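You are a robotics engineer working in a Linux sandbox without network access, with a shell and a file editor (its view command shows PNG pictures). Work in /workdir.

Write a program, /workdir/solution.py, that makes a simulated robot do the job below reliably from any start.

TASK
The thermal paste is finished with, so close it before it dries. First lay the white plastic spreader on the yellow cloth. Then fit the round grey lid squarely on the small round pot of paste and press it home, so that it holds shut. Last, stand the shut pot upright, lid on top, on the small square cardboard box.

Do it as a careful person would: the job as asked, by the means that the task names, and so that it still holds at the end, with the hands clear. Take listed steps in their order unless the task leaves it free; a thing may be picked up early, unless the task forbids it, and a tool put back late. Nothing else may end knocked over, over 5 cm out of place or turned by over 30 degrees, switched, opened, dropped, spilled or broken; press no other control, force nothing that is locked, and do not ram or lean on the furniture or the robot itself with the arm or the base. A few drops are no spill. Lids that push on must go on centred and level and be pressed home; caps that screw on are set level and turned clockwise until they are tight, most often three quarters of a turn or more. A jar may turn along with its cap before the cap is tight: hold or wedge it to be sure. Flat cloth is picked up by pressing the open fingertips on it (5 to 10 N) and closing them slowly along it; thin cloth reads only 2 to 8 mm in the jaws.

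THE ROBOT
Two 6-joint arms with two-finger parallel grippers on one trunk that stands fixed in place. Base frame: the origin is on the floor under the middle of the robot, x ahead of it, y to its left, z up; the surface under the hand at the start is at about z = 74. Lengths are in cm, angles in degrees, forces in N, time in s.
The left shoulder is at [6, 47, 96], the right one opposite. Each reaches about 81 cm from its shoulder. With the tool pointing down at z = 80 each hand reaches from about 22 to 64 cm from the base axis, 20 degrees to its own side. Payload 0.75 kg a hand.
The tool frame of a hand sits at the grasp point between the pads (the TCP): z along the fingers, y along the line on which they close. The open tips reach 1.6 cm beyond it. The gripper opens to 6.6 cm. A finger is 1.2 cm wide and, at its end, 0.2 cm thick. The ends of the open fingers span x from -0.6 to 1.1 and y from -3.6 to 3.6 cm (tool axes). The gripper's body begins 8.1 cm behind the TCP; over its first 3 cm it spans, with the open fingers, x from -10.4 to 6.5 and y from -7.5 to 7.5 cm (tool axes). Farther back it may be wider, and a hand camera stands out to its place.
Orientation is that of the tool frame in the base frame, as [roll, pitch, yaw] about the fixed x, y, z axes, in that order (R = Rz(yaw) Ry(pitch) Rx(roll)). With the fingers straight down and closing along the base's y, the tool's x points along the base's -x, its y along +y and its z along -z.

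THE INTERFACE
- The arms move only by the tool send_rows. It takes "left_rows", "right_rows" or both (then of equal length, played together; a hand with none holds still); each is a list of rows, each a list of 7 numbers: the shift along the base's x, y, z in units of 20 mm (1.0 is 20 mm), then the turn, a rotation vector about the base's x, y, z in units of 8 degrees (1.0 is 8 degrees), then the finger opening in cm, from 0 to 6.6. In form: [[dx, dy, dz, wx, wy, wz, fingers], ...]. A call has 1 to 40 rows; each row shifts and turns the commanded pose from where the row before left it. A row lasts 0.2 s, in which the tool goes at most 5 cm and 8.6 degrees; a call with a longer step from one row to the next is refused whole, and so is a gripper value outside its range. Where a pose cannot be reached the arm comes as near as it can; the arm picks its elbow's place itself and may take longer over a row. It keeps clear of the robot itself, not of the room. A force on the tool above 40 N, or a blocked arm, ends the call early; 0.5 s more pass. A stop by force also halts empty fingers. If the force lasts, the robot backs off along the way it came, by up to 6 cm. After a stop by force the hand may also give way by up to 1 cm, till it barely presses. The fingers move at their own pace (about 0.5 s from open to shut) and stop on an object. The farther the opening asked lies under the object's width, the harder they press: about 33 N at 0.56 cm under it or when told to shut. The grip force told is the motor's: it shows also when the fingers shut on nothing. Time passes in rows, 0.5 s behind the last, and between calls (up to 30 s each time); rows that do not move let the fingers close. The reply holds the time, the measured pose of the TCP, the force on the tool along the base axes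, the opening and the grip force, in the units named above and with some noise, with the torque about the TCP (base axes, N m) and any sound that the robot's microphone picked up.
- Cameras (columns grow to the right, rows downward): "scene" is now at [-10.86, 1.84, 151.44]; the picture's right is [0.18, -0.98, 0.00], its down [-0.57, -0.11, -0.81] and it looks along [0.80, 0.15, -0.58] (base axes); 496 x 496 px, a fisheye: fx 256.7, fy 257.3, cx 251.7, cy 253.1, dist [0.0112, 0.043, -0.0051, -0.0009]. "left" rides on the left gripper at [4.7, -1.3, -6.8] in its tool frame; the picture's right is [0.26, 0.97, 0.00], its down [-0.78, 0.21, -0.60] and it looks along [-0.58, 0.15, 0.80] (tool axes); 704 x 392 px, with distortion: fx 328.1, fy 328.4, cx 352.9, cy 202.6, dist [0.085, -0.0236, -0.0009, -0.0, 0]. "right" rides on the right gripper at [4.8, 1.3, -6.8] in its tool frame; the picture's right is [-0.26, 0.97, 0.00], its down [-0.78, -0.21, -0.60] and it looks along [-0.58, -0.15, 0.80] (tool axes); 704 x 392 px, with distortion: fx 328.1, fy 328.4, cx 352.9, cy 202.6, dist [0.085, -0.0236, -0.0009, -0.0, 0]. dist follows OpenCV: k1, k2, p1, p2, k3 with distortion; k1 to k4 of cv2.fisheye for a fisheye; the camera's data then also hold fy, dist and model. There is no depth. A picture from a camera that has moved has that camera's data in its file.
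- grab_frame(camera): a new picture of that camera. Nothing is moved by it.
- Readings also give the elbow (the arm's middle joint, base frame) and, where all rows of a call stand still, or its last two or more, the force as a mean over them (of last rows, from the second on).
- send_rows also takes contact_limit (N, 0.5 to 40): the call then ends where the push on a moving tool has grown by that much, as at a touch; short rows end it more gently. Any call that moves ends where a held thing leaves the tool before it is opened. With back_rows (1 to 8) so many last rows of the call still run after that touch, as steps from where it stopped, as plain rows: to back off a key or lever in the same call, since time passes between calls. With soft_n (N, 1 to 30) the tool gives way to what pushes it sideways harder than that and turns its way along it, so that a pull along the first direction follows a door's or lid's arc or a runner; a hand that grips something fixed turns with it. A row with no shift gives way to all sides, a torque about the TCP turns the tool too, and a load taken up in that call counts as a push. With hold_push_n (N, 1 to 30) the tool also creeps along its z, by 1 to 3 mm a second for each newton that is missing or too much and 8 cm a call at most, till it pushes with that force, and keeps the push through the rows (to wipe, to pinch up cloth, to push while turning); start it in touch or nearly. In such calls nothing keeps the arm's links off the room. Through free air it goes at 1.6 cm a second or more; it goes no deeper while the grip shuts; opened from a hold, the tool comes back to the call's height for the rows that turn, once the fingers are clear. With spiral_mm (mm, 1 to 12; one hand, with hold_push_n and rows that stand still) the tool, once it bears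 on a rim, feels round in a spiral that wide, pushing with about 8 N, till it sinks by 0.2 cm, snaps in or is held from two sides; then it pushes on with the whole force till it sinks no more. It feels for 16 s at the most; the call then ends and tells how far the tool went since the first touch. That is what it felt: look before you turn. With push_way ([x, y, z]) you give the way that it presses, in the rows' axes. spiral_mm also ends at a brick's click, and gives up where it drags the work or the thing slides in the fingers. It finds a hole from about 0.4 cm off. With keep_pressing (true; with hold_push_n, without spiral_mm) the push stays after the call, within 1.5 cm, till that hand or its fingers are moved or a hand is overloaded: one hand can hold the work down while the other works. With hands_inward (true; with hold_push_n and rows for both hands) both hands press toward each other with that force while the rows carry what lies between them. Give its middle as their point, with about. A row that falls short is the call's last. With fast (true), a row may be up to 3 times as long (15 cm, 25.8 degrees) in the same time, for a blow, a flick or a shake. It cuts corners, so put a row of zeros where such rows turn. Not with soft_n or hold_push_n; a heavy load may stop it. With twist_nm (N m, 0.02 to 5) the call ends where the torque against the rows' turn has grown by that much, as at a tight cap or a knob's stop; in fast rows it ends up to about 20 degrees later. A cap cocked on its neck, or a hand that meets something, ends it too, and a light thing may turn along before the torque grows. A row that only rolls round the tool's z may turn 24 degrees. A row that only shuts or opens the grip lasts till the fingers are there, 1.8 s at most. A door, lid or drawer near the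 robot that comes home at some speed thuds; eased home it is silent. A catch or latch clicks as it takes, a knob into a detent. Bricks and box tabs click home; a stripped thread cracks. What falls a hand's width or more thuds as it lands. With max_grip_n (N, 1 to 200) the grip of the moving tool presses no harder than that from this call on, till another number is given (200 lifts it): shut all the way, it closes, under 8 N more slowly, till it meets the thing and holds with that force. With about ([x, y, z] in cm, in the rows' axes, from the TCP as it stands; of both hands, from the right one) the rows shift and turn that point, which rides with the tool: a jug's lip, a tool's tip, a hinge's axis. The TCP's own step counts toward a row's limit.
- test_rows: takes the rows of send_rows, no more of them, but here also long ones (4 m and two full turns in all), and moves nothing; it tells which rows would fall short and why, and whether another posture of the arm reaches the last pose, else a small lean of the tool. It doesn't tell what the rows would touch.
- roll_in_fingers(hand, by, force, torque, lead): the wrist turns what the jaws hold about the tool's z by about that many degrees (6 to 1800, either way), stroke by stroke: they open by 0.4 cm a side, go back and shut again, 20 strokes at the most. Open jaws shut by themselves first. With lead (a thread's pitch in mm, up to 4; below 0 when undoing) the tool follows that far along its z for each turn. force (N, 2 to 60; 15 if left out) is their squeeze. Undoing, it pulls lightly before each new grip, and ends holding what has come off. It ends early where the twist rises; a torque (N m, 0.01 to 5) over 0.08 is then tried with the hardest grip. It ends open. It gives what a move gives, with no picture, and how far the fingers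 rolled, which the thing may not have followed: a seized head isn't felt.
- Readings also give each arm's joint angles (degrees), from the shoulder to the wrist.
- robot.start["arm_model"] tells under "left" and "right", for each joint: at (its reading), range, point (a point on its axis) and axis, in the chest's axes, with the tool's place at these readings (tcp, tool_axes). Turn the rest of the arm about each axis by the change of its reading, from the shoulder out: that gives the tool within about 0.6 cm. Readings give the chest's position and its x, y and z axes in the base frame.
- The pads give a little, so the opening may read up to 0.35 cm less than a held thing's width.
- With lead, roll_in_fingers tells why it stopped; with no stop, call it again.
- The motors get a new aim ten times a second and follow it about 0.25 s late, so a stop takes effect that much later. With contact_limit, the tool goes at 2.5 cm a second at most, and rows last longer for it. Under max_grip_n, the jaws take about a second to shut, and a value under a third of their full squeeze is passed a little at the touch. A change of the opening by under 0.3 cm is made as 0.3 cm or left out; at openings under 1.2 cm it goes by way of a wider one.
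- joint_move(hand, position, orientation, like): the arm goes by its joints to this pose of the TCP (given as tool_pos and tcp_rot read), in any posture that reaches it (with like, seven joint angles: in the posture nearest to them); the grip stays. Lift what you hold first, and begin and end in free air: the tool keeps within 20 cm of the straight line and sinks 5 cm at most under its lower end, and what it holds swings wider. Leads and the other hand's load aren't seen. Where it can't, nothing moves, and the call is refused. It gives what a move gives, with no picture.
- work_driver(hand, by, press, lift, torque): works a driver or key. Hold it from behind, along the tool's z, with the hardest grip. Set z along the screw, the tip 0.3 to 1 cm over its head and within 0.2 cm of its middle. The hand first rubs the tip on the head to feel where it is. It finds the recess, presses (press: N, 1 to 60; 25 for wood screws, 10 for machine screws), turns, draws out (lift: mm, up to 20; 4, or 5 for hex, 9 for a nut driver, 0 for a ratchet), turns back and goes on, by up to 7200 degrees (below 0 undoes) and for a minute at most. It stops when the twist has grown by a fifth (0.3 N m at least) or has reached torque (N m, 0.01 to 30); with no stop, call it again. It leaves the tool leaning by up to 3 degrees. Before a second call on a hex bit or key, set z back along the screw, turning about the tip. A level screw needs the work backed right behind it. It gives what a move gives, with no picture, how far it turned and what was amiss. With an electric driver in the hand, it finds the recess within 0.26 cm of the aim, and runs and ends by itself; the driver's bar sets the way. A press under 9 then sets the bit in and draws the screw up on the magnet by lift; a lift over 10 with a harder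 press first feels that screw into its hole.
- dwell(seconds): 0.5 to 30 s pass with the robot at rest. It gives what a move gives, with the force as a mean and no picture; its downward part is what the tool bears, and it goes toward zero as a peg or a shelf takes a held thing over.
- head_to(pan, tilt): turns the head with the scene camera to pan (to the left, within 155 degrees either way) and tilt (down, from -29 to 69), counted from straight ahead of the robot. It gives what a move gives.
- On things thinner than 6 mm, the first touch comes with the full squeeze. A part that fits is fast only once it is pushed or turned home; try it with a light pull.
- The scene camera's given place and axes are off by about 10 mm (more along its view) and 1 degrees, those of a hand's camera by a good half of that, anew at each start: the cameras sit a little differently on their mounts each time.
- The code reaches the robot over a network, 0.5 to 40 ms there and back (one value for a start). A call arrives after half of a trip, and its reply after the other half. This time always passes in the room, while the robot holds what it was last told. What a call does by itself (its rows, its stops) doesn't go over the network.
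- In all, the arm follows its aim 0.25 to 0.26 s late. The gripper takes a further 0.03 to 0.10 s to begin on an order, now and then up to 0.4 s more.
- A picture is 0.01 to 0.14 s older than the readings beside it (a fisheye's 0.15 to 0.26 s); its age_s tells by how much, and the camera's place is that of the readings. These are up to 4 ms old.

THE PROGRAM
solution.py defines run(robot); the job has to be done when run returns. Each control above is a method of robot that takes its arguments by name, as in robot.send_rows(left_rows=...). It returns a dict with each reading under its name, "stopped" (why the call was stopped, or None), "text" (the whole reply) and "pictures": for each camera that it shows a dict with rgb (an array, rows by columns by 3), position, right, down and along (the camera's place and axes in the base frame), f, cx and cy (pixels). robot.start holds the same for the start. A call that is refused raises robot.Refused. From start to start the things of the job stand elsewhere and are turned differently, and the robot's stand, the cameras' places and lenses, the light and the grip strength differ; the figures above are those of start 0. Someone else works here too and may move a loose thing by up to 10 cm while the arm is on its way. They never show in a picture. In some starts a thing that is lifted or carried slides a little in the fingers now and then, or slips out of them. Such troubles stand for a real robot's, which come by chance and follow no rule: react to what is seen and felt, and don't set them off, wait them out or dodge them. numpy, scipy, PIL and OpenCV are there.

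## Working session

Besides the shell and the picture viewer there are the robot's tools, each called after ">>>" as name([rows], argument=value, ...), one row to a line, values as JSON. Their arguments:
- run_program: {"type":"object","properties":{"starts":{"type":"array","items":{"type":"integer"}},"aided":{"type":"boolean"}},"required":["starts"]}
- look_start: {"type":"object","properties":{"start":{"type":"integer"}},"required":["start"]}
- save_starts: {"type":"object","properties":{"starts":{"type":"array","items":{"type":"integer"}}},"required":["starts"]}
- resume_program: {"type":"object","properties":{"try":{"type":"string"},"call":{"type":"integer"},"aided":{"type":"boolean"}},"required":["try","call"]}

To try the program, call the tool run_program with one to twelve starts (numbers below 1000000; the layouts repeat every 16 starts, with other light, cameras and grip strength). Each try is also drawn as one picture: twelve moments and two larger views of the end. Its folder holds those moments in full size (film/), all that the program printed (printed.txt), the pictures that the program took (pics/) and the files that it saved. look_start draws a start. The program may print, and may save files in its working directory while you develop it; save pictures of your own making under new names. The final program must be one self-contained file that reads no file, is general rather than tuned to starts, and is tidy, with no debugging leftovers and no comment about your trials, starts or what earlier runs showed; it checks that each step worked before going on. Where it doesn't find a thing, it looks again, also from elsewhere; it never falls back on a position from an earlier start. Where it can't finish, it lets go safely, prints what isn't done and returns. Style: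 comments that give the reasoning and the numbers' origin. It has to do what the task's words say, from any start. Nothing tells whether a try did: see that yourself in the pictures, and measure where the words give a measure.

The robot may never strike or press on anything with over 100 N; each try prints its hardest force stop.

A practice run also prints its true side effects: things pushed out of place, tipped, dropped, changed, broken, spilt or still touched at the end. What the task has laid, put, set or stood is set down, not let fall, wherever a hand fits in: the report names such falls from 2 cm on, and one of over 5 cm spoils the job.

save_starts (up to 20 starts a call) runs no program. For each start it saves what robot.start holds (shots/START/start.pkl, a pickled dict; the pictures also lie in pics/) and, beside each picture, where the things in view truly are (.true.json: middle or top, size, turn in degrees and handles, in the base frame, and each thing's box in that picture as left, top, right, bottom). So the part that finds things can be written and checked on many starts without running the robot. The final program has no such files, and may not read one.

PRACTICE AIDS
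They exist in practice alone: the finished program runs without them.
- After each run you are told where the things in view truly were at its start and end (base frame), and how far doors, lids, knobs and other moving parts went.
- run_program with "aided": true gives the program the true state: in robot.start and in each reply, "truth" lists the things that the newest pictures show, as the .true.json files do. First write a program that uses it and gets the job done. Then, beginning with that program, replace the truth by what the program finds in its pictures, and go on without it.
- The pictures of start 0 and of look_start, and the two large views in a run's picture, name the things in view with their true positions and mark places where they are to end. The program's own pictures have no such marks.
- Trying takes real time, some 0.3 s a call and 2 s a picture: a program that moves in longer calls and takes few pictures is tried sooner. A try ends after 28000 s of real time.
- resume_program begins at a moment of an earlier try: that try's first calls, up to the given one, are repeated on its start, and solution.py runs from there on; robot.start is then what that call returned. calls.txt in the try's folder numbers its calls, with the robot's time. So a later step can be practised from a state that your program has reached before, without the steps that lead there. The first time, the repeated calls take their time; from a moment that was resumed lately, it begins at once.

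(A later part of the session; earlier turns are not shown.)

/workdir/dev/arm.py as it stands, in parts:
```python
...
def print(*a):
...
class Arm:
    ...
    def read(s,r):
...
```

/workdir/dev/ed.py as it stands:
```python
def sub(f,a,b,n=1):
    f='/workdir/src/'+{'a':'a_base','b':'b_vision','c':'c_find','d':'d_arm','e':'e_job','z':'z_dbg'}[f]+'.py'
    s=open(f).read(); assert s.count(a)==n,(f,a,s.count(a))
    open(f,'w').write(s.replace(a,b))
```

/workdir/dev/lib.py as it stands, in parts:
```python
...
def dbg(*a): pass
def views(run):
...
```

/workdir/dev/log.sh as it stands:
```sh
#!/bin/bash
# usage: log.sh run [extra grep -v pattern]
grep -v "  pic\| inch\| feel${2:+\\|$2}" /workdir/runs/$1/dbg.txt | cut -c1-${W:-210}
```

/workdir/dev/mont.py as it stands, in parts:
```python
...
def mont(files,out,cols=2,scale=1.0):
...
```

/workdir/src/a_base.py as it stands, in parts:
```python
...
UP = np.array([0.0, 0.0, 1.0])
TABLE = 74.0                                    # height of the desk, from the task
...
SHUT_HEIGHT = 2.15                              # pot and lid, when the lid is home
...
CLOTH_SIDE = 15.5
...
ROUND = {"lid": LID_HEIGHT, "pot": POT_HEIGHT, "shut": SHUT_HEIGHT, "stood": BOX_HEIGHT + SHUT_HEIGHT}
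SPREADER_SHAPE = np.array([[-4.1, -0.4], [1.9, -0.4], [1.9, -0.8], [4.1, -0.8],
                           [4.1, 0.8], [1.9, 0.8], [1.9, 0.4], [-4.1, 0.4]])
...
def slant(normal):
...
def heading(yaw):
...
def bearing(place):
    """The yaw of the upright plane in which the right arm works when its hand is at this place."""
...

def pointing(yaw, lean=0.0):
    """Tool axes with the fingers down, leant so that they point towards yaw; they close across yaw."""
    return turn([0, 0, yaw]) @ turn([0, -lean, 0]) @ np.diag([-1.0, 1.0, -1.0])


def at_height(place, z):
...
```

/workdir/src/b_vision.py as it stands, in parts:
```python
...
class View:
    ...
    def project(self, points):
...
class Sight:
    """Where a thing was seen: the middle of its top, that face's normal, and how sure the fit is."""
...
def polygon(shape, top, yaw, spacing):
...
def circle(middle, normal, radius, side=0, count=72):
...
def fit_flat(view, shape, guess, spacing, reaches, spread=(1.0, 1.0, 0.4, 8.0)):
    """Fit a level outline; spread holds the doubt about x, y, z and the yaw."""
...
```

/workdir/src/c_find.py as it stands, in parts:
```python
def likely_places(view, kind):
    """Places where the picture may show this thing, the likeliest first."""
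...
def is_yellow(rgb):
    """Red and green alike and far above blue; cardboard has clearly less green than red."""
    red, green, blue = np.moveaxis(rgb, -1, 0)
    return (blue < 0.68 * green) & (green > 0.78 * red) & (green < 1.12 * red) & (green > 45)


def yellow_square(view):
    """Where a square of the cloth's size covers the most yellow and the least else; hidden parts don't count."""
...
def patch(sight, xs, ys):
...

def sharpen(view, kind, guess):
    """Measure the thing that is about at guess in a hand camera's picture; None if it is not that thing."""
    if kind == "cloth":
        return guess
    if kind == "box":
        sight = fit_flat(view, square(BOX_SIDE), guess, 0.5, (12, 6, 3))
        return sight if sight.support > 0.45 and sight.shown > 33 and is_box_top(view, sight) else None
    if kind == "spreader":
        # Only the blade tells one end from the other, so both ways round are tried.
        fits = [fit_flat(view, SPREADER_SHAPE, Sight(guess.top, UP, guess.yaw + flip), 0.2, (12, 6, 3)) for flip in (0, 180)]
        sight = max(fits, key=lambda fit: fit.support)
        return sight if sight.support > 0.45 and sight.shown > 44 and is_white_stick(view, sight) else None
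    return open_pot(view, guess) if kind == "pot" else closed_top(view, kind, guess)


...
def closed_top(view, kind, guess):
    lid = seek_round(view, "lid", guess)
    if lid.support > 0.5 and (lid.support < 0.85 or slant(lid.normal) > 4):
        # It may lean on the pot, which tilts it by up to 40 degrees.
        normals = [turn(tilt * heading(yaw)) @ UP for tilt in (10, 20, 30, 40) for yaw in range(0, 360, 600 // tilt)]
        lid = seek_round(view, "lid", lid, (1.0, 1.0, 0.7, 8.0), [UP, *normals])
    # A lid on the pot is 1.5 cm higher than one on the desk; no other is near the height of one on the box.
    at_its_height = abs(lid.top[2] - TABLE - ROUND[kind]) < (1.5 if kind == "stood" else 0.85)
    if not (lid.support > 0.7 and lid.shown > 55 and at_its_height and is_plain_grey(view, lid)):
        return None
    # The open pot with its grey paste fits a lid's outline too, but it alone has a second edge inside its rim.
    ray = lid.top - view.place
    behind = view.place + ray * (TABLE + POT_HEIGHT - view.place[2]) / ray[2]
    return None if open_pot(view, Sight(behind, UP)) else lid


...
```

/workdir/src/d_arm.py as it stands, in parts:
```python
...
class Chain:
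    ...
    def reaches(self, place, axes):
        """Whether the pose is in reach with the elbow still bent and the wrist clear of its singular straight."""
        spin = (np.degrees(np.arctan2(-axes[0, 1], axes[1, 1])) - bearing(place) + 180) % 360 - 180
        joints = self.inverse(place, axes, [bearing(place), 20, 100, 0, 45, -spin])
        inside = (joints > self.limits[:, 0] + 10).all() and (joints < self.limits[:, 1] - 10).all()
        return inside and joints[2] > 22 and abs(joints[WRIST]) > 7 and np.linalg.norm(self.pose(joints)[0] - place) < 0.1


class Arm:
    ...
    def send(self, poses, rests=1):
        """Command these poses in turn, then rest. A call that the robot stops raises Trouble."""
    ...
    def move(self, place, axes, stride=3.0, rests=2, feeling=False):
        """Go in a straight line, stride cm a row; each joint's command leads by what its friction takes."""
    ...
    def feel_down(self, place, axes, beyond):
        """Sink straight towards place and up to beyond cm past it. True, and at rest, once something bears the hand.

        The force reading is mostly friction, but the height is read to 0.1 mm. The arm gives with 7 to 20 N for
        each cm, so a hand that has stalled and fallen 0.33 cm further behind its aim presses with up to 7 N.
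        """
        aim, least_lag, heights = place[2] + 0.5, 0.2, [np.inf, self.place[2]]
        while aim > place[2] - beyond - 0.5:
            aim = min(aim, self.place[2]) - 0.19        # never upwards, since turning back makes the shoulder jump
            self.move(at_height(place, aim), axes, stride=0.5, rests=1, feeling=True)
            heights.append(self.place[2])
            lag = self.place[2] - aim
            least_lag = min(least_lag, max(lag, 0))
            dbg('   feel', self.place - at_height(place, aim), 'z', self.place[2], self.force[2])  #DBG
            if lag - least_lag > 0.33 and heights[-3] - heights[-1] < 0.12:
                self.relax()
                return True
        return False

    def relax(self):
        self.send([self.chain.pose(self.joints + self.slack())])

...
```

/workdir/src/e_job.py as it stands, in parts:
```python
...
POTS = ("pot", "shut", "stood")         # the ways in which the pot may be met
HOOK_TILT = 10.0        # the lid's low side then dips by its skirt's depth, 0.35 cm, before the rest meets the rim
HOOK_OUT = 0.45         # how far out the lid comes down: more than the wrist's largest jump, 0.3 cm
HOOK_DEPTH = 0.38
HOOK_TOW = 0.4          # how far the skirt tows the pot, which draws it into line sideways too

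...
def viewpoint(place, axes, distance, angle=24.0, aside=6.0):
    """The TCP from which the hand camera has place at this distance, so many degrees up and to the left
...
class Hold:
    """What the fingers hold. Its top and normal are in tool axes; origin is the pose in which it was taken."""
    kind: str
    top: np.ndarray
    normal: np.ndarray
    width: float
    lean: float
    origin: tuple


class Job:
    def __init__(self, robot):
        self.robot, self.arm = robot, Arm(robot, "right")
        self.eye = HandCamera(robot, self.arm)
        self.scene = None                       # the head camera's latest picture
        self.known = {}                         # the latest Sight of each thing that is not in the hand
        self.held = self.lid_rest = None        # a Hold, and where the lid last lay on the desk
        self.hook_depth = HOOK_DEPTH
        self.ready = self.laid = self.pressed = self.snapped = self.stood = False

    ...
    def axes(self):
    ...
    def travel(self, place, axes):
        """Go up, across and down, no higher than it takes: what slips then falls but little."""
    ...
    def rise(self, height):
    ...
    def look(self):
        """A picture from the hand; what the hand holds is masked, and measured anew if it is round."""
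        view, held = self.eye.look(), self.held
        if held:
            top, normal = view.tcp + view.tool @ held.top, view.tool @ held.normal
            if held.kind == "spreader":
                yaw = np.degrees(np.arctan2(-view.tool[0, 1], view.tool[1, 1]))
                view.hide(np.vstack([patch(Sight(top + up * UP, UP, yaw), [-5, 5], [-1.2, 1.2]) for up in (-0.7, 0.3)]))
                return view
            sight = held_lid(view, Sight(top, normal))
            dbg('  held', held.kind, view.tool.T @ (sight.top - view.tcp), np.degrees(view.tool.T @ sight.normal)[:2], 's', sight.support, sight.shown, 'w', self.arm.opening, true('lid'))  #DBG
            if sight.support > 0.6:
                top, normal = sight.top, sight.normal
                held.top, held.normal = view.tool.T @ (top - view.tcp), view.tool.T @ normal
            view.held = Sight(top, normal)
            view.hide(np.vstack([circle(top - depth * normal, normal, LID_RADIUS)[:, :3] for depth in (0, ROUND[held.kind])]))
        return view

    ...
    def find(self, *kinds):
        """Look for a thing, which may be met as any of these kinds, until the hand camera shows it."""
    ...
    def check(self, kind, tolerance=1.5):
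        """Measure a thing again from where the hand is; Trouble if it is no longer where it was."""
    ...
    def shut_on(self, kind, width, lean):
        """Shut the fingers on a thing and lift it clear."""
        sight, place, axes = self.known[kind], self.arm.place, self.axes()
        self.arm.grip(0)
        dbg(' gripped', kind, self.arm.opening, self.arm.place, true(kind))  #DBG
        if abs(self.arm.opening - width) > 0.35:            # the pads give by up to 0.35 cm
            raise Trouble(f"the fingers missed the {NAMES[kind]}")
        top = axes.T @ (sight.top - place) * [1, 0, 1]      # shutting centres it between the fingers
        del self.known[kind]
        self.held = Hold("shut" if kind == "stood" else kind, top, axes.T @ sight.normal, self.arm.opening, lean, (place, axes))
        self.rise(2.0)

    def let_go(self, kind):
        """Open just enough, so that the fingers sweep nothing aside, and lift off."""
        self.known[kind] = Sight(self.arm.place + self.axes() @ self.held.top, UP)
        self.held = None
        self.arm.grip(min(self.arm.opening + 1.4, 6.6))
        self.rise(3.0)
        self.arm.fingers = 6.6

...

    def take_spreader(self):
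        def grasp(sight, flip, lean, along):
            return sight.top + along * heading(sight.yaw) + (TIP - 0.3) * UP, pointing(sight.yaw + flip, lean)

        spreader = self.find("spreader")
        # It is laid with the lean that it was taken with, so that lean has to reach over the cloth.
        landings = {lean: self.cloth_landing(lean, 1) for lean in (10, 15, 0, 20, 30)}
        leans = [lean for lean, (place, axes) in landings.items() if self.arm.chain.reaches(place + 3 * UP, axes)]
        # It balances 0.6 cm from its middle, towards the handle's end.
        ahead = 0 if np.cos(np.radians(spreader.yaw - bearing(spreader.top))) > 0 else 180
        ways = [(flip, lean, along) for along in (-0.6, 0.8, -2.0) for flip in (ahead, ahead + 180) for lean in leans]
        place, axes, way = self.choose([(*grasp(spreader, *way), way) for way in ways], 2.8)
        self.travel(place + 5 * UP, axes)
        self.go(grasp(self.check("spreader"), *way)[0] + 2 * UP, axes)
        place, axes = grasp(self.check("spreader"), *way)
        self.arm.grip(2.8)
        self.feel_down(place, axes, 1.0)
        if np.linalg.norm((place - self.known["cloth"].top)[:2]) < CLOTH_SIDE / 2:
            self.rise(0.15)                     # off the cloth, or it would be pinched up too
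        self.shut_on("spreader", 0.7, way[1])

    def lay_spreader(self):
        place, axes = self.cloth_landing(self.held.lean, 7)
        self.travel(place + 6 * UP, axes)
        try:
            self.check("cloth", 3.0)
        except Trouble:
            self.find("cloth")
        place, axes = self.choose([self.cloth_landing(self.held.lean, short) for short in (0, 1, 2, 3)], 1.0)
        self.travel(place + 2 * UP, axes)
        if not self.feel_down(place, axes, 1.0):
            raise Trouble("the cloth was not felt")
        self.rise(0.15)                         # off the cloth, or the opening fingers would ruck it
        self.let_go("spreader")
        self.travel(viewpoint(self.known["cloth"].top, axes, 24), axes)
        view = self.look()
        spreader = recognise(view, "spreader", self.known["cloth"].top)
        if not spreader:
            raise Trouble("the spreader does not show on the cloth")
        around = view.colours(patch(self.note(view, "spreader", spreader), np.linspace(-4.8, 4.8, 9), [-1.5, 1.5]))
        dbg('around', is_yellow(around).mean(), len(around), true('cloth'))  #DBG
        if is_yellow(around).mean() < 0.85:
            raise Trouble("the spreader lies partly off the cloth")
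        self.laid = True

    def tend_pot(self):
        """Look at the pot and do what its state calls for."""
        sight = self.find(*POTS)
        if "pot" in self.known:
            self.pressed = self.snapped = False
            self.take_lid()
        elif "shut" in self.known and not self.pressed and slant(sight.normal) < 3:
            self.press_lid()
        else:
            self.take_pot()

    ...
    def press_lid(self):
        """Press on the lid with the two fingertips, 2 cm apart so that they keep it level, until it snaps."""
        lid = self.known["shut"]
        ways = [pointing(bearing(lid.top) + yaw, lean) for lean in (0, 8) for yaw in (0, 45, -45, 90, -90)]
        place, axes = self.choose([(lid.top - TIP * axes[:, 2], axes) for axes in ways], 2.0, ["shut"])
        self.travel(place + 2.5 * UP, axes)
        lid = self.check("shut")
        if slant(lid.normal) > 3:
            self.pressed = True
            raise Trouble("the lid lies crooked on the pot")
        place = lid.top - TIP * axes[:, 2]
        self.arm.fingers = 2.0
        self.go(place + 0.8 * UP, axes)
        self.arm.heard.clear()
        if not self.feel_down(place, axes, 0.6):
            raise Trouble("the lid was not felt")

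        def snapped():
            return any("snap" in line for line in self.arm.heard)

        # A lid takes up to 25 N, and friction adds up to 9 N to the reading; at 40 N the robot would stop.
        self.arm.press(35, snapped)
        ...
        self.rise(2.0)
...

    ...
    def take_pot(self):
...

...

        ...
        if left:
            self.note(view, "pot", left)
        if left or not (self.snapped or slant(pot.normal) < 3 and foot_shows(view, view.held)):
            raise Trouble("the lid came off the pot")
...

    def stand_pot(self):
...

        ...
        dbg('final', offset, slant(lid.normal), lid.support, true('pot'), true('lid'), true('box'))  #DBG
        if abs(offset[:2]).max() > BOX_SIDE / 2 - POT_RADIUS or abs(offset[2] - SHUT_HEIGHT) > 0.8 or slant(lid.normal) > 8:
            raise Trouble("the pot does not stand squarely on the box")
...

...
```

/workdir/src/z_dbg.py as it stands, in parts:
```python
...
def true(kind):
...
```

View /workdir/pics/m.png

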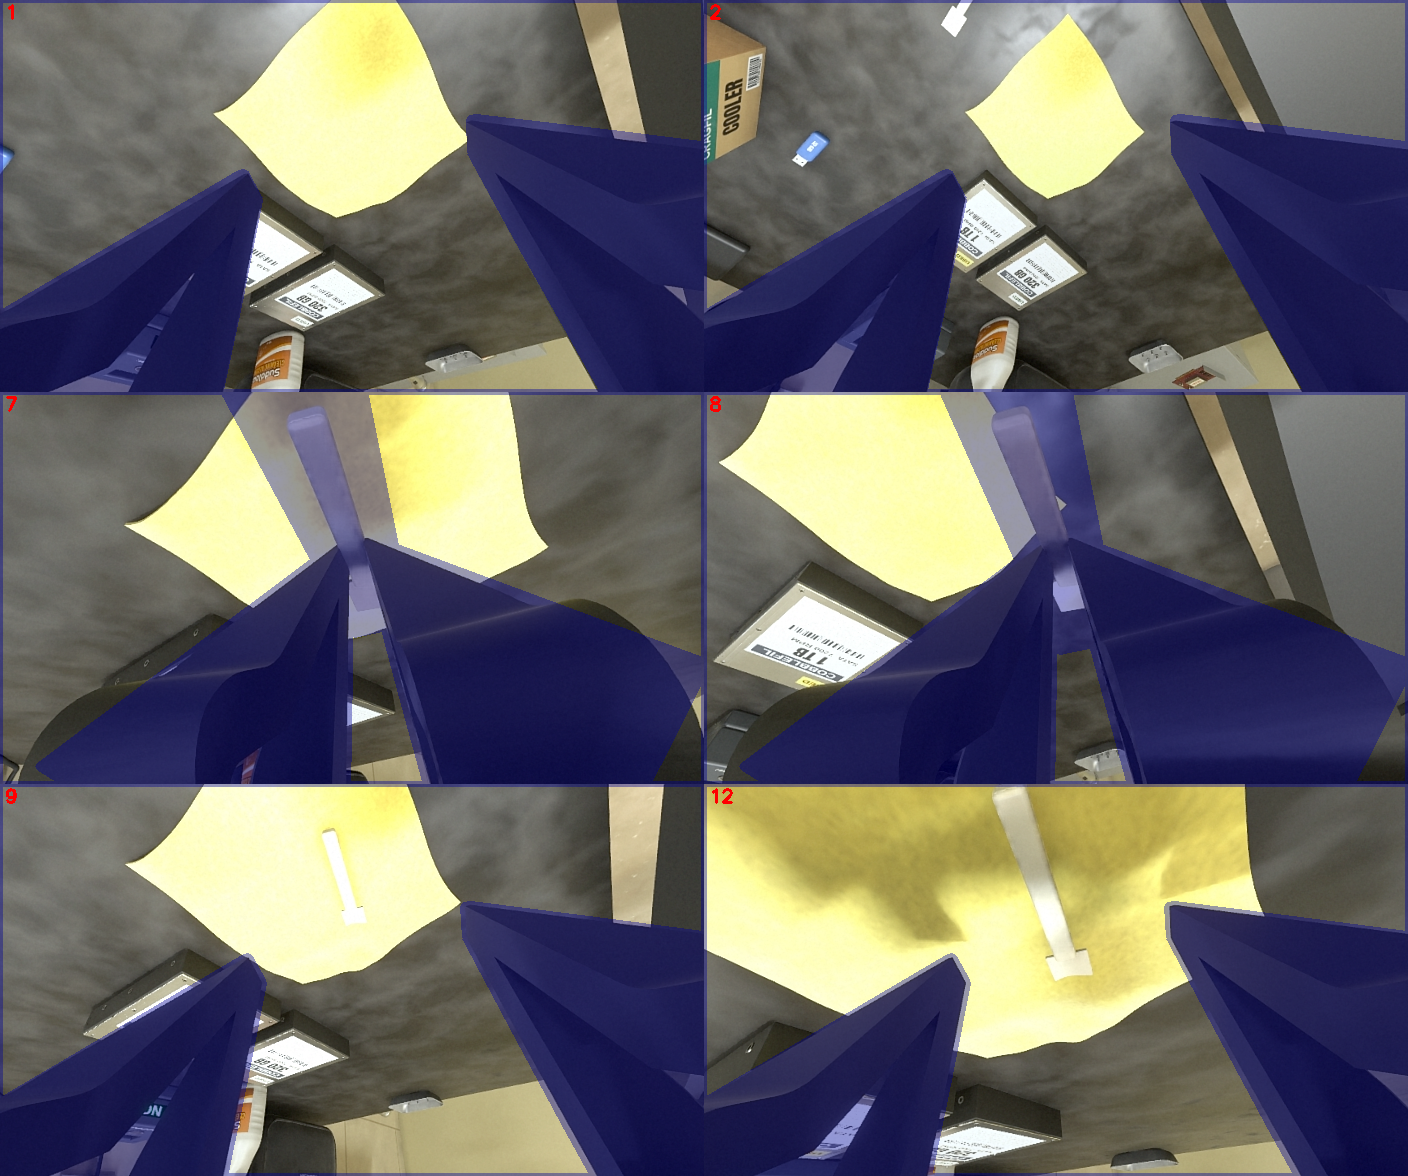

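```bash
cd /workdir && dev/log.sh 015_start4 | sed -n '49,200p' | cut -c1-190; echo; dev/log.sh 015_start7 | grep "final\|TROUBLE\|saw box\|on box\|saw stood\|saw spreader" | head -16;  echo; dev/log.sh 015_start8 | sed -n '/released/,/Done/p' | head -40
```

```text
  138 STOP stopped in row 2 (right hand): the force on the tool passed its limit at 40 N (the readings are from after the stop); the commanded pose is now the measured one
  138 TROUBLE stopped in row 2 (right hand): the force on the tool passed its limit at 40 N (the readings are from after the stop); the commanded pose is now the measured one
  142 == tend_pot
  145   saw pot [ 35.91 -20.16  75.89] yaw 0 slant 0.0 s 0.88 tilt [-1.89  0.26  0.01] Tpot[35.9, -20.5, 74.9]0
  146   saw pot [ 36.12 -20.31  76.01] yaw 0 slant 0.0 s 0.93 tilt [-1.56  0.9   0.02] Tpot[35.9, -20.5, 74.9]0
  148   saw lid [ 36.1  -28.72  74.75] yaw 0 slant 0.0 s 0.99 tilt [-1.65  0.22  0.01] Tlid[36.0, -29.0, 74.3]0
  148 choose [ 35.81 -28.9   75.7 ] [  4.09 -14.62  31.09] (15,) room 1.87
  151   saw lid [ 36.41 -29.08  74.91] yaw 0 slant 0.0 s 0.99 tilt [-0.4   1.32  0.03] Tlid[36.0, -29.0, 74.3]0
  152   saw lid [ 36.39 -29.1   74.93] yaw 0 slant 0.0 s 0.98 tilt [-0.24  1.18  0.03] Tlid[36.0, -29.0, 74.3]0
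  160  gripped lid 4.10 [ 36.36 -29.22  75.92] Tlid[36.1, -29.0, 74.4]0
  161 == seat_lid
  161   held lid [0.19 0.   0.98] [-15.25   0.48] s 0.97 80 w 4.10 Tlid[36.1, -29.0, 76.4]0
  164   held lid [0.19 0.   0.98] [-15.36   0.52] s 0.91 81 w 4.10 Tlid[36.1, -20.4, 78.5]11
  164   pot below [ 36.11 -20.25  75.98] s 0.85 84 lid off [-0.29 -0.14  1.87] tilt [ 0.05 10.6   0.  ] Tpot[35.9, -20.5, 74.9]0 Tlid[36.1, -20.4, 78.5]11
  165   held lid [0.19 0.   0.98] [-15.39   0.58] s 0.97 80 w 4.10 Tlid[36.6, -20.1, 77.6]10
  165   pot below [ 36.14 -20.33  75.96] s 0.82 94 lid off [ 0.28 -0.18  1.02] tilt [-0.24  9.69  0.  ] Tpot[35.9, -20.5, 74.9]0 Tlid[36.6, -20.1, 77.6]10
  168   held lid [ 0.19 -0.    0.99] [-15.29   0.53] s 0.85 80 w 4.10 Tlid[36.4, -20.1, 76.8]10
  168   pot below [ 36.17 -20.32  75.93] s 0.81 78 lid off [ 0.08 -0.02  0.26] tilt [-0.04 10.33  0.  ] Tpot[35.9, -20.5, 74.9]0 Tlid[36.4, -20.1, 76.8]10
  171   held lid [ 0.19 -0.    0.98] [-15.42   0.42] s 0.89 80 w 4.10 Tlid[36.3, -20.1, 76.2]11
  171   pot below [ 36.21 -20.36  75.94] s 0.80 61 lid off [ 0.02  0.02 -0.4 ] tilt [ 0.06 10.67  0.  ] Tpot[35.9, -20.5, 74.9]0 Tlid[36.3, -20.1, 76.2]11
  172   held lid [ 0.22 -0.    0.99] [-10.96   0.58] s 0.93 80 w 4.10 Tlid[35.7, -20.7, 76.1]8
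  172   pot below [ 35.28 -20.55  75.94] s 0.20 70 lid off [ 0.04 -0.42 -0.45] tilt [-0.19  8.28  0.  ] Tpot[35.8, -20.7, 75.0]1 Tlid[35.7, -20.7, 76.1]8
  176 released Tpot[35.7, -20.7, 74.9]0 Tlid[35.7, -20.7, 76.0]0
  176 == tend_pot
  178   saw shut [ 35.47 -20.04  76.3 ] yaw 0 slant 2.0 s 0.99 tilt [-0.24  1.18  0.03] Tshut[35.7, -20.7, 76.0]0
  178 choose [ 35.47 -20.04  77.9 ] [ 0.    0.   42.46] () room 3.00
  180   saw shut [ 35.81 -20.32  76.28] yaw 0 slant 1.8 s 0.96 tilt [-0.24  1.18  0.03] Tshut[35.7, -20.7, 76.0]0
  189    press [ 35.94 -20.23  77.9 ] [1.94 2.49 3.4 ] []
  190    press [ 35.92 -20.26  77.88] [7.3  8.5  7.23] []
  191    press [ 35.89 -20.26  77.87] [6.02 6.85 7.41] []
  192    press [ 35.87 -20.28  77.85] [ 3.88  3.84 10.04] []
  193    press [ 35.8  -20.35  77.82] [ 7.88  7.93 13.14] []
  194    press [ 35.79 -20.36  77.82] [ 4.21  3.53 14.52] []
  195 HEARD heard: snap
  195    press [ 35.72 -20.48  77.75] [ 6.79  6.24 16.01] ['heard: snap']
  198 pressed ['heard: snap'] Tpot[35.5, -20.9, 74.9]0 Tlid[35.5, -20.9, 75.8]0
  198 == tend_pot
  199   saw shut [ 35.33 -20.27  76.22] yaw 0 slant 2.3 s 0.97 tilt [-0.24  1.18  0.03] Tshut[35.5, -20.9, 75.8]0
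  199 choose [ 35.26 -20.31  76.34] [ 3.7  -9.54 42.24] (10,) room 2.38
  202   saw shut [ 35.73 -20.69  76.23] yaw 0 slant 0.7 s 0.98 tilt [-0.24  1.18  0.03] Tshut[35.5, -20.9, 75.8]0
  203   saw shut [ 35.84 -20.78  76.3 ] yaw 0 slant 0.8 s 0.97 tilt [-0.24  1.18  0.03] Tshut[35.5, -20.9, 75.8]0
  208  gripped shut 4.10 [ 35.72 -20.71  76.49] Tshut[35.5, -20.7, 75.9]0
  211   held lid [-0.04 -0.01  0.16] [-9.65 -0.49] s 0.96 74 w 4.10 Tlid[35.7, -20.6, 79.5]0
  211   foot 1.00 25
  211   left behind? None True Tpot[35.7, -20.6, 78.6]0 Tlid[35.7, -20.6, 79.5]0
  211 == stand_pot
  211 choose [ 50.06 -27.19  85.3 ] [ 1.57 -9.66 24.18] () room 10.00
  216   held shut [-0.04 -0.01  0.15] [-9.83 -0.56] s 1.00 72 w 4.10 Tlid[46.1, -28.7, 87.6]1
  216   saw box [ 50.15 -28.19  83.  ] yaw 63 slant 0.0 s 0.67 tilt [-0.24  1.18  0.03] Tbox[50.0, -28.6, 78.5]0
  216 choose [ 50.09 -28.2   85.3 ] [ 1.44 -9.86 23.07] () room 10.00
  224 on box Tpot[50.1, -28.3, 83.9]0 Tlid[50.1, -28.3, 84.9]0
  231   saw stood [ 50.09 -27.59  85.22] yaw 0 slant 2.6 s 0.96 tilt [-0.24  1.18  0.03] Tstood[50.1, -28.3, 84.8]0
  231 final [0.5  0.33 2.22] 2.57 0.96 Tpot[50.1, -28.3, 83.9]0 Tlid[50.1, -28.3, 84.8]0 Tbox[50.0, -28.6, 78.5]0

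   26   saw box [ 53.32 -27.75  82.76] yaw 82 slant 0.0 s 0.69 tilt [0. 0. 0.] Tbox[53.9, -29.0, 78.5]0
   30   saw spreader [ 31.09 -10.7   74.16] yaw 330 slant 0.0 s 0.80 tilt [0. 0. 0.] Tspreader[31.7, -11.0, 74.2]0
   34   saw spreader [ 35.86 -16.23  73.99] yaw 335 slant 0.0 s 0.76 tilt [0. 0. 0.] Tspreader[36.6, -15.6, 74.2]0
   34 TROUBLE the spreader is not where it was
   43   saw spreader [ 36.27 -15.13  74.22] yaw 330 slant 0.0 s 0.77 tilt [0. 0. 0.] Tspreader[36.6, -15.6, 74.2]0
   47   saw spreader [ 35.88 -15.74  74.72] yaw 333 slant 0.0 s 0.83 tilt [0. 0. 0.] Tspreader[36.6, -15.6, 74.2]0
   49   saw spreader [ 35.84 -15.76  74.74] yaw 333 slant 0.0 s 0.74 tilt [0. 0. 0.] Tspreader[36.6, -15.6, 74.2]0
   84   saw spreader [29.18  5.94 74.26] yaw 67 slant 0.0 s 0.99 tilt [0. 0. 0.] Tspreader[29.6, 5.5, 74.4]0
  160   saw box [ 53.73 -29.02  82.16] yaw 82 slant 0.0 s 0.79 tilt [-1.66 -1.04  0.01] Tbox[53.9, -29.0, 78.5]0
  168 on box Tpot[53.6, -28.9, 83.9]0 Tlid[53.6, -28.9, 84.8]0
  174   saw stood [ 53.71 -28.55  85.31] yaw 0 slant 2.0 s 0.92 tilt [-1.66 -1.04  0.01] Tstood[53.7, -28.9, 84.8]0
  174 final [0.46 0.09 3.15] 1.99 0.92 Tpot[53.7, -28.9, 83.9]0 Tlid[53.7, -28.9, 84.8]0 Tbox[53.9, -29.0, 78.5]0
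  174 TROUBLE the pot does not stand squarely on the box
  178   saw stood [ 53.69 -28.57  85.35] yaw 0 slant 1.6 s 0.91 tilt [-1.66 -1.04  0.01] Tstood[53.7, -28.9, 84.8]0
  181   saw stood [ 53.83 -28.82  85.41] yaw 0 slant 1.3 s 0.96 tilt [-1.66 -1.04  0.01] Tstood[53.7, -28.9, 84.8]0
  182   saw stood [ 53.87 -28.88  85.38] yaw 0 slant 1.3 s 0.97 tilt [-1.66 -1.04  0.01] Tstood[53.7, -28.9, 84.8]0

  102 released Tpot[38.6, -17.7, 74.9]0 Tlid[38.6, -17.7, 76.0]0
  102 == tend_pot
  104   saw shut [ 37.88 -17.13  76.44] yaw 0 slant 3.1 s 0.98 tilt [-2.87  1.03  0.11] Tshut[38.6, -17.7, 76.0]0
  104 choose [ 37.7  -17.28  77.42] [ 3.76 -9.52 43.02] (10,) room 6.97
  106   saw shut [ 38.61 -17.78  76.65] yaw 0 slant 2.1 s 0.98 tilt [-2.87  1.03  0.11] Tshut[38.6, -17.7, 76.0]0
  109   saw shut [ 38.75 -17.84  76.7 ] yaw 0 slant 1.6 s 0.99 tilt [-2.87  1.03  0.11] Tshut[38.6, -17.7, 76.0]0
  115  gripped shut 4.16 [ 38.64 -17.96  77.7 ] Tshut[38.5, -17.6, 76.0]0
  118   held lid [-0.06 -0.01  1.  ] [-10.97  -1.78] s 0.90 79 w 4.16 Tlid[38.6, -17.7, 79.5]0
  118   foot 0.44 25
  118   left behind? Sight(top=array([ 38.52, -17.67,  76.4 ]), normal=array([ 0.03, -0.02,  1.  ]), yaw=0.0, support=np.float64(0.9514563106796117), shown=np.int64(103)) False Tpot[38.5, -17.6, 74.9]0 Tlid[38.
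  118   saw pot [ 38.65 -17.77  76.39] yaw 0 slant 0.0 s 0.95 tilt [-4.07 -0.5   0.06] Tpot[38.5, -17.6, 74.9]0
  118 TROUBLE the lid came off the pot
  120 == seat_lid
  120   held lid [-0.06 -0.01  1.01] [-10.95  -1.83] s 0.89 79 w 4.16 Tlid[38.7, -17.7, 81.5]0
  122   held lid [-0.06 -0.01  1.01] [-10.83  -1.57] s 0.92 78 w 4.16 Tlid[39.0, -17.7, 79.1]9
  122   pot below [ 38.36 -17.44  76.21] s 0.92 92 lid off [-0.16 -0.41  2.42] tilt [-0.48  9.68  0.  ] Tpot[38.5, -17.6, 74.9]0 Tlid[39.0, -17.7, 79.1]9
  123   held lid [-0.06 -0.01  1.01] [-10.79  -1.78] s 0.89 79 w 4.16 Tlid[38.8, -17.3, 77.8]10
  123   pot below [ 38.38 -17.49  76.21] s 0.85 81 lid off [-0.02  0.    1.1 ] tilt [-0.39  9.88  0.  ] Tpot[38.5, -17.6, 74.9]0 Tlid[38.8, -17.3, 77.8]10
  125   held lid [-0.06 -0.01  1.01] [-10.68  -1.73] s 0.87 79 w 4.16 Tlid[38.7, -17.3, 76.9]10
  125   pot below [ 38.41 -17.52  76.17] s 0.79 63 lid off [-0.15  0.11  0.31] tilt [-0.23 10.28  0.  ] Tpot[38.5, -17.6, 74.9]0 Tlid[38.7, -17.3, 76.9]10
  128   held lid [-0.06 -0.01  1.01] [-10.67  -1.8 ] s 0.82 79 w 4.16 Tlid[38.8, -17.3, 76.2]10
  128   pot below [ 38.44 -17.51  76.27] s 0.71 41 lid off [-0.11  0.02 -0.5 ] tilt [-0.1  10.27  0.  ] Tpot[38.5, -17.6, 74.9]0 Tlid[38.8, -17.3, 76.2]10
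  129   held lid [-0.04 -0.01  0.99] [-9.57 -1.83] s 0.85 80 w 4.16 Tlid[38.2, -17.8, 76.3]11
  129   pot below [ 38.11 -17.73  76.21] s 1.00 21 lid off [-0.51 -0.   -0.41] tilt [ 0.13 11.23  0.  ] Tpot[38.2, -17.9, 74.9]0 Tlid[38.2, -17.8, 76.3]11
  132 released Tpot[38.2, -17.9, 74.9]0 Tlid[38.2, -17.9, 76.0]0
  132 == tend_pot
  134   saw shut [ 37.81 -17.54  76.6 ] yaw 0 slant 1.6 s 0.99 tilt [-4.07 -0.5   0.06] Tshut[38.2, -17.9, 76.0]0
  134 choose [ 37.81 -17.54  78.2 ] [ 0.    0.   42.81] () room 6.02
  136   saw shut [ 38.11 -17.68  76.56] yaw 0 slant 1.0 s 0.95 tilt [-4.07 -0.5   0.06] Tshut[38.2, -17.9, 76.0]0
  143    press [ 38.17 -17.55  78.15] [2.28 2.12 2.58] []
  144    press [ 38.17 -17.57  78.13] [6.45 6.76 8.18] []
  146    press [ 38.19 -17.58  78.11] [ 8.48  7.69 11.78] []
  147    press [ 38.17 -17.57  78.08] [ 4.74  5.61 11.7 ] []
  148    press [ 38.15 -17.58  78.06] [ 9.46  9.21 14.56] []
  149    press [ 38.14 -17.6   78.04] [ 6.49  6.92 15.53] []
  150    press [ 38.06 -17.72  78.04] [ 3.13  4.72 17.09] []
  151 HEARD heard: snap
  151    press [ 37.98 -17.79  77.97] [ 7.76  8.11 19.6 ] ['heard: snap']
  154 pressed ['heard: snap'] Tpot[38.1, -17.9, 74.9]0 Tlid[38.1, -17.9, 75.8]0
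  154 == tend_pot
```

```bash
cd /workdir && awk '$1>=129 && $1<=142' runs/015_start4/dbg.txt | cut -c1-120; grep -n "" runs/015_start4/calls.txt | awk -F: '$1>=112 && $1<=128' | cut -c1-330; grep -n pic runs/015_start4/dbg.txt | head -9 | paste -s; grep -B1 "saw box" runs/015_start7/dbg.txt | grep pic | paste -s
```

```text
  129   pic 19
  129   saw lid [ 36.03 -28.72  74.75] yaw 0 slant 0.0 s 1.00 tilt [-1.68  0.9   0.01] Tlid[36.0, -29.0, 74.3]0
  129 choose [ 35.74 -28.9   75.7 ] [  4.1  -14.62  31.15] (15,) room 1.91
  132   pic 20
  132   saw lid [ 36.42 -29.07  74.91] yaw 0 slant 0.0 s 0.99 tilt [-0.16  1.37  0.03] Tlid[36.0, -29.0, 74.3]0
  133   pic 21
  133   saw lid [ 36.42 -29.12  74.92] yaw 0 slant 0.0 s 0.98 tilt [-0.25  1.18  0.03] Tlid[36.0, -29.0, 74.3]0
  135    feel [-0.19 -0.14 -0.11] z 76.06 7.30
  136    feel [-0.21 -0.12  0.04] z 75.91 13.10
  137    feel [-0.19 -0.12  0.21] z 75.89 29.80
  138 STOP stopped in row 2 (right hand): the force on the tool passed its limit at 40 N (the readings are from after th
  138 TROUBLE stopped in row 2 (right hand): the force on the tool passed its limit at 40 N (the readings are from after
  142 == tend_pot
112:112 133.2 s grab_frame
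113:113 134.7 s send_rows
114:114 135.7 s send_rows
115:115 136.6 s send_rows
116:116 137.5 s send_rows
117:117 138.9 s send_rows
118:118 140.2 s send_rows
119:119 142.1 s send_rows
120:120 143.1 s send_rows
121:121 144.8 s send_rows
122:122 144.8 s grab_frame
123:123 146.3 s send_rows
124:124 146.3 s grab_frame
125:125 148.1 s send_rows
126:126 148.2 s grab_frame
127:127 148.4 s test_rows
128:128 149.5 s send_rows
2:    6   pic 0	3:   12   pic 1	7:   28   pic 2	10:   32   pic 3	14:   34   pic 4	19:   41   pic 5	22:   44   pic 6	27:   50   pic 7	30:   53   pic 8
   26   pic 2
```

```bash
cd /workdir/dev && grep -B1 "saw spreader" ../runs/015_start7/dbg.txt | grep pic | paste -s; cat > b3.py <<'E'
from lib import *
ims=[]
for run,n,top,yaw in (('015_start4',6,[28.53,-11.91,74.18],226),('015_start4',7,[28.53,-11.91,74.18],226),('015_start4',9,[28.89,-12.3,74.56],226),('015_start7',3,[31.09,-10.7,74.16],330),('015_start7',6,[36.27,-15.13,74.22],330),('015_start7',7,[35.88,-15.74,74.72],333)):
    v=views(run)[n]; g=Sight(np.array(top),UP,yaw)
    fits=[fit_flat(v,SPREADER_SHAPE,Sight(g.top,UP,g.yaw+f),0.2,(12,6,3)) for f in (0,180)]
    print(run,n,[(s.top,round(s.yaw),round(s.support,2),s.shown) for s in fits], [(s.top[:2],s.yaw,round(s.support,2)) for s in likely_places(v,'spreader')])
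    im=v.rgb[...,::-1].astype(np.uint8).copy()
    for s,c in ((g,(255,0,0)),(fits[0],(0,0,255))):
        for p in v.project(polygon(SPREADER_SHAPE,s.top,s.yaw,0.2)[:,:3]): cv2.circle(im,tuple(p.round().astype(int)),1,c,-1)
    cv2.putText(im,str(n),(5,18),0,.6,(0,0,255),2); ims.append(im[:300,100:600])
mont(ims,'/workdir/pics/m.png',3)
E
python3 b3.py
```

```text
   30   pic 3	   34   pic 4	   43   pic 5	   47   pic 6	   49   pic 7	   84   pic 10
015_start4 6 [(array([ 28.41, -11.8 ,  74.53]), 215, np.float64(0.2), np.int64(76)), (array([ 28.88, -11.78,  74.06]), 405, np.float64(0.27), np.int64(83))] [(array([ 30.17, -10.83]), 48, np.float32(0.65))]
015_start4 7 [(array([ 28.63, -11.93,  74.3 ]), 226, np.float64(0.99), np.int64(98)), (array([ 28.63, -11.94,  74.38]), 406, np.float64(0.47), np.int64(98))] [(array([ 28.67, -12.  ]), 224, np.float32(0.75)), (array([ 30.17, -10.17]), 48, np.float32(0.72))]
015_start4 9 [(array([ 28.87, -12.43,  74.65]), 226, np.float64(0.89), np.int64(82)), (array([ 28.76, -12.5 ,  74.78]), 406, np.float64(0.48), np.int64(85))] [(array([ 29.  , -12.33]), 224, np.float32(0.66)), (array([ 30.83, -10.5 ]), 48, np.float32(0.65))]
015_start7 3 [(array([ 31.1 , -10.7 ,  74.15]), 330, np.float64(0.77), np.int64(98)), (array([ 31.14, -10.67,  74.08]), 516, np.float64(0.33), np.int64(98))] [(array([ 31.  , -10.67]), 328, np.float32(0.82)), (array([29.  , -9.67]), 152, np.float32(0.61))]
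015_start7 6 [(array([ 36.96, -15.36,  73.89]), 333, np.float64(0.33), np.int64(87)), (array([ 36.01, -14.9 ,  75.02]), 506, np.float64(0.17), np.int64(76))] [(array([ 36.33, -16.17]), 336, np.float32(0.72)), (array([ 51.83, -24.17]), 344, np.float32(0.55))]
015_start7 7 [(array([ 35.85, -15.77,  74.72]), 333, np.float64(0.74), np.int64(98)), (array([ 35.72, -15.68,  74.85]), 513, np.float64(0.51), np.int64(91))] [(array([ 36.33, -16.17]), 336, np.float32(0.77)), (array([ 34.5, -15. ]), 152, np.float32(0.54))]
```

View /workdir/pics/m.png

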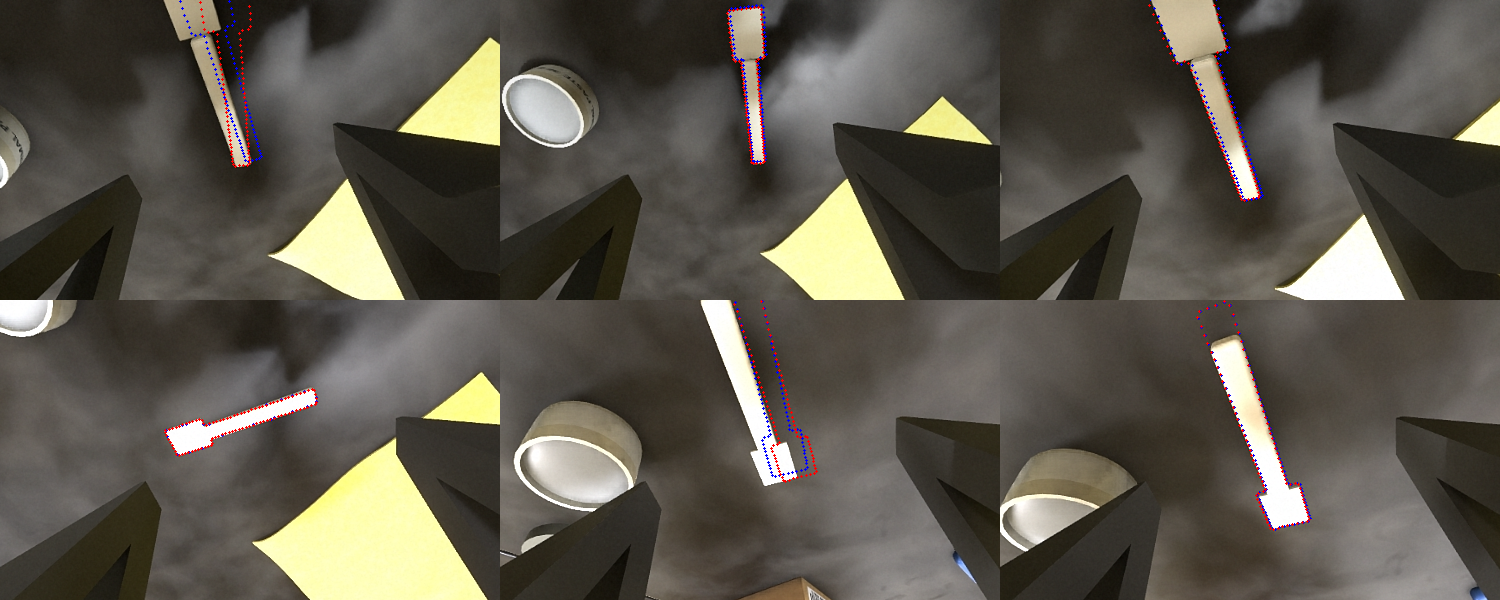

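```bash
cd /workdir/dev && python3 - <<'E'
from ed import sub
sub('a','''def pointing(''','''def yaw_of(axes):
    """The yaw across which a tool with these axes closes."""
    return np.degrees(np.arctan2(-axes[0, 1], axes[1, 1]))


def pointing(''')
sub('d','(np.degrees(np.arctan2(-axes[0, 1], axes[1, 1])) - bearing(place) + 180)','(yaw_of(axes) - bearing(place) + 180)')
sub('c','''    """Red and green alike and far above blue; cardboard has clearly less green than red."""
    red, green, blue = np.moveaxis(rgb, -1, 0)
    return (blue < 0.68 * green) & (green > 0.78 * red) & (green < 1.12 * red) & (green > 45)
''','''    """Red and green alike and far above blue; cardboard has clearly less green than red."""
    red, green, blue = np.moveaxis(rgb, -1, 0)
    # A camera that exposes for the dark desk saturates the cloth's red and green, and its blue then catches up.
    glaring = (np.minimum(red, green) > 225) & (blue <= np.minimum(red, green))
    return glaring | (blue < 0.68 * green) & (green > 0.78 * red) & (green < 1.12 * red) & (green > 45)
''')
sub('c','''        # Only the blade tells one end from the other, so both ways round are tried.
        fits = [fit_flat(view, SPREADER_SHAPE, Sight(guess.top, UP, guess.yaw + flip), 0.2, (12, 6, 3)) for flip in (0, 180)]
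''','''        # Only the blade tells one end from the other, so it is also tried turned about the handle's middle.
        turned = Sight(guess.top - 2.2 * heading(guess.yaw), UP, guess.yaw + 180)
        fits = [fit_flat(view, SPREADER_SHAPE, start, 0.2, (reach, 12, 6, 3)) for start in (guess, turned) for reach in (12, 28)]
''')
sub('c','''    # A lid on the pot is 1.5 cm higher than one on the desk; no other is near the height of one on the box.
    at_its_height = abs(lid.top[2] - TABLE - ROUND[kind]) < (1.5 if kind == "stood" else 0.85)
''','''    # A lid on the pot is 1.5 cm higher than one by itself, and heights are seen to about 0.6 cm.
    at_its_height = abs(lid.top[2] - TABLE - ROUND[kind]) < 0.9
''')
sub('c','''def sharpen(''','''def cloth_beside(view, spreader, along):
    """The share of cloth in what lies on both sides of the spreader, so many cm from its middle towards the blade."""
    colours = view.colours(patch(spreader, np.atleast_1d(along), [-1.6, -1.2, 1.2, 1.6]))
    return is_yellow(colours).sum() / max(len(colours), 1)


def sharpen(''')
s=open('/workdir/src/d_arm.py').read()
a=s.index('        """Sink straight towards place'); b=s.index('    def relax')
sub('d',s[a:b],'''        """Sink towards place and up to beyond cm past it. True, and at rest, once something bears the hand.

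        The force reading is mostly friction, but the height is read to 0.1 mm. After a first move, which takes up
        the friction, the command only sinks: any correction would turn a joint back, and that makes the hand jump.
        The arm gives with 7 to 30 N for each cm, so two steps without progress press with up to 12 N.
        """
        self.move(at_height(place, min(self.place[2] - 0.3, place[2] + 0.7)), axes, stride=0.5, rests=1, feeling=True)
        heights = [np.inf, self.place[2]]
        while self.place[2] > place[2] - beyond:
            self.send([(self.command[0] - 0.19 * UP, self.command[1])])
            heights.append(self.place[2])
            dbg('   feel', self.place - place, 'z', self.place[2], self.force[2])  #DBG
            if heights[-3] - heights[-1] < 0.1 or heights[-2] - heights[-1] < 0.05 and self.force[2] > 17:
                self.relax()
                return True
        return False

''')
sub('e','''    """What the fingers hold. Its top and normal are in tool axes; origin is the pose in which it was taken."""
    kind: str
    top: np.ndarray
    normal: np.ndarray
''','''    """What the fingers hold. Its top, normal and yaw count from the tool; origin is the pose in which it was taken."""
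    kind: str
    top: np.ndarray
    normal: np.ndarray
    yaw: float
''')
sub('e','''                yaw = np.degrees(np.arctan2(-view.tool[0, 1], view.tool[1, 1]))
''','''                yaw = yaw_of(view.tool)
''')
sub('e','''axes.T @ sight.normal, self.arm.opening, lean, (place, axes))''','''axes.T @ sight.normal, sight.yaw - yaw_of(axes),
                         self.arm.opening, lean, (place, axes))''')
sub('e','''self.held.top, UP)
        self.held = None''','''self.held.top, UP, yaw_of(self.axes()) + self.held.yaw)
        self.held = None''')
sub('e','''        """A picture from the hand; what the hand holds is masked, and measured anew if it is round."""
        view, held = self.eye.look(), self.held
''','''        """A picture from the hand; what the hand holds is masked, and measured anew if it is round."""
        view = self.view = self.eye.look()
        held = self.held
''')
sub('e','''        self.scene = None                       # the head camera's latest picture
''','''        self.scene = self.view = None           # the latest pictures from the head and from the hand
''')
sub('e','''        spreader = self.find("spreader")
''','''        spreader = self.find("spreader")
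        if self.lies_on_cloth(spreader):
            self.laid = True
            return
''')
sub('e','''        # It balances 0.6 cm from its middle, towards the handle's end.
        ahead = 0 if np.cos(np.radians(spreader.yaw - bearing(spreader.top))) > 0 else 180
        ways = [(flip, lean, along) for along in (-0.6, 0.8, -2.0) for flip in (ahead, ahead + 180) for lean in leans]
''','''        # It balances 0.6 cm from its middle, towards the handle's end. Fingers that shut on the cloth would pinch it up.
        stations = sorted((-0.6, 0.8, -2.0, -3.3), key=lambda along: cloth_beside(self.view, spreader, along))
        ahead = 0 if np.cos(np.radians(spreader.yaw - bearing(spreader.top))) > 0 else 180
        ways = [(flip, lean, along) for along in stations for flip in (ahead, ahead + 180) for lean in leans]
''')
sub('e','''        if np.linalg.norm((place - self.known["cloth"].top)[:2]) < CLOTH_SIDE / 2:
            self.rise(0.15)                     # off the cloth, or it would be pinched up too
''','')
s=open('/workdir/src/e_job.py').read()
a=s.index('        self.travel(viewpoint(self.known["cloth"].top, axes, 24), axes)'); b=s.index('    def tend_pot')
sub('e',s[a:b],'''        # From close by the cloth fills the picture and so does not glare; the white spreader then shows on it.
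        self.rise(1.5)
        self.laid = self.lies_on_cloth(self.check("spreader", 3.0))

''')
sub('e','''    def take_spreader(self):
''','''    def lies_on_cloth(self, spreader):
        dbg('around', cloth_beside(self.view, spreader, np.arange(-3.5, 3.6)), true('cloth'))  #DBG
        return cloth_beside(self.view, spreader, np.arange(-3.5, 3.6)) > 0.8

    def take_spreader(self):
''')
sub('e','''not self.pressed and slant(sight.normal) < 3:''','''not self.pressed and slant(sight.normal) < CROOKED:''')
sub('e','''        if slant(lid.normal) > 3:
            self.pressed = True''','''        if slant(lid.normal) > CROOKED:
            self.pressed = True''')
sub('e','''slant(pot.normal) < 3 and''','''slant(pot.normal) < CROOKED and''')
sub('e','''HOOK_DEPTH = 0.38
''','''HOOK_DEPTH = 0.38       # how far under the rim the skirt's low side goes: 0.2 cm of rounded rim, and a grip on the wall
''')
sub('e','''HOOK_TOW = 0.4 ''','''CROOKED = 7.0           # a lid that seems tilted by more than the tool can be off (6 degrees) lies askew
HOOK_TOW = 0.4 ''')
sub('e',''' or abs(offset[2] - SHUT_HEIGHT) > 0.8 or slant(lid.normal) > 8:''',''' or slant(lid.normal) > CROOKED:''')
E
cd ..; python3 - <<'E'
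import re
f='/workdir/src/e_job.py'; s=open(f).read()
l=[x for x in s.splitlines(True) if x.startswith('CROOKED')][0]
s=s.replace(l,''); s=s.replace('HOOK_TILT = 10.0',l+'HOOK_TILT = 10.0',1); open(f,'w').write(s)
E
./build.sh; cd dev; cat > c1.py <<'E'
from lib import *
import re,os
for r in sorted(os.listdir('/workdir/runs')):
    if r<'014' or not os.path.exists(f'/workdir/runs/{r}/views.pkl'): continue
    log=open(f'/workdir/runs/{r}/dbg.txt').read()
    t=np.array(eval(re.search(r'Tcloth(\[.*?\])',log).group(1)))
    vs=views(r); out=r
    for n,v in enumerate(vs[:9]):
        g=yellow_square(v)
        if g: out+=f' | {n}:{(g[0].top-t)[:2].round(1)} {g[0].support:.2f}'
    print(out)
E
python3 c1.py
```

```text
1356 solution.py
014_start0 | 0:[2.7 1.5] 1.00 | 1:[1.2 0.1] 0.94 | 3:[0.8 0.6] 0.86 | 4:[-0.8  0. ] 0.49 | 5:[-1.1  0.1] 0.31 | 6:[0.2 0.8] 0.50 | 7:[0.8 1.6] 0.90
014_start3 | 0:[1.5 0.1] 1.00 | 1:[0.7 1.3] 0.94 | 3:[2.6 1.7] 0.41 | 4:[0.3 1.9] 0.53 | 5:[1.4 2.3] 1.00 | 6:[0. 1.] 0.24 | 8:[0.  1.3] 0.39
014_start9 | 0:[ 0.7 -0.1] 1.00 | 1:[ 0.  -0.7] 0.92 | 2:[ 41.  -33.2] 0.24 | 6:[-0.2  0. ] 0.34 | 7:[-0.2  0.4] 0.90
015_start1 | 0:[ 1.2 -0.3] 0.99 | 1:[0.1 1.2] 0.91 | 3:[0.8 0.9] 0.56 | 4:[-0.4 -0.1] 0.37 | 5:[-0.2 -0.2] 0.20 | 6:[0.  0.8] 0.44 | 7:[0.2 1.5] 0.92
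015_start11 | 0:[0.5 2. ] 1.00 | 1:[0.7 1.1] 0.98 | 2:[0.5 1.1] 0.97 | 4:[2.  0.9] 0.74 | 5:[1.5 0.6] 0.23 | 7:[0.2 0.8] 0.43 | 8:[0.  1.1] 0.74
015_start12 | 0:[ 0.3 -0. ] 1.00 | 1:[-0.2 -1.9] 0.87 | 2:[-0.5 -2.4] 0.90 | 3:[0.3 0. ] 1.00 | 4:[-0.2 -1.7] 0.86 | 7:[-0.2 -2.2] 0.88 | 8:[-0.8 -1. ] 0.49
015_start4 | 0:[ 0.9 -1.8] 1.00 | 1:[-0.1  0.9] 0.87 | 5:[0.1 0.9] 0.46 | 6:[0.1 0.4] 0.29 | 7:[0.1 0.9] 0.39 | 8:[-0.1  0.2] 0.31
015_start7 | 0:[-0.9  2. ] 1.00 | 1:[-1.3  1.1] 0.97 | 3:[0.8 1. ] 0.65
015_start8 | 0:[-1.2  1.5] 0.99 | 1:[-1.2  2.6] 0.98 | 3:[0.4 1.6] 0.53 | 4:[1.8 1. ] 0.44 | 5:[2.7 1.7] 0.34 | 6:[-0.5  0.8] 0.37 | 7:[-0.8  1.8] 0.92 | 8:[1.5 3. ] 0.22
```

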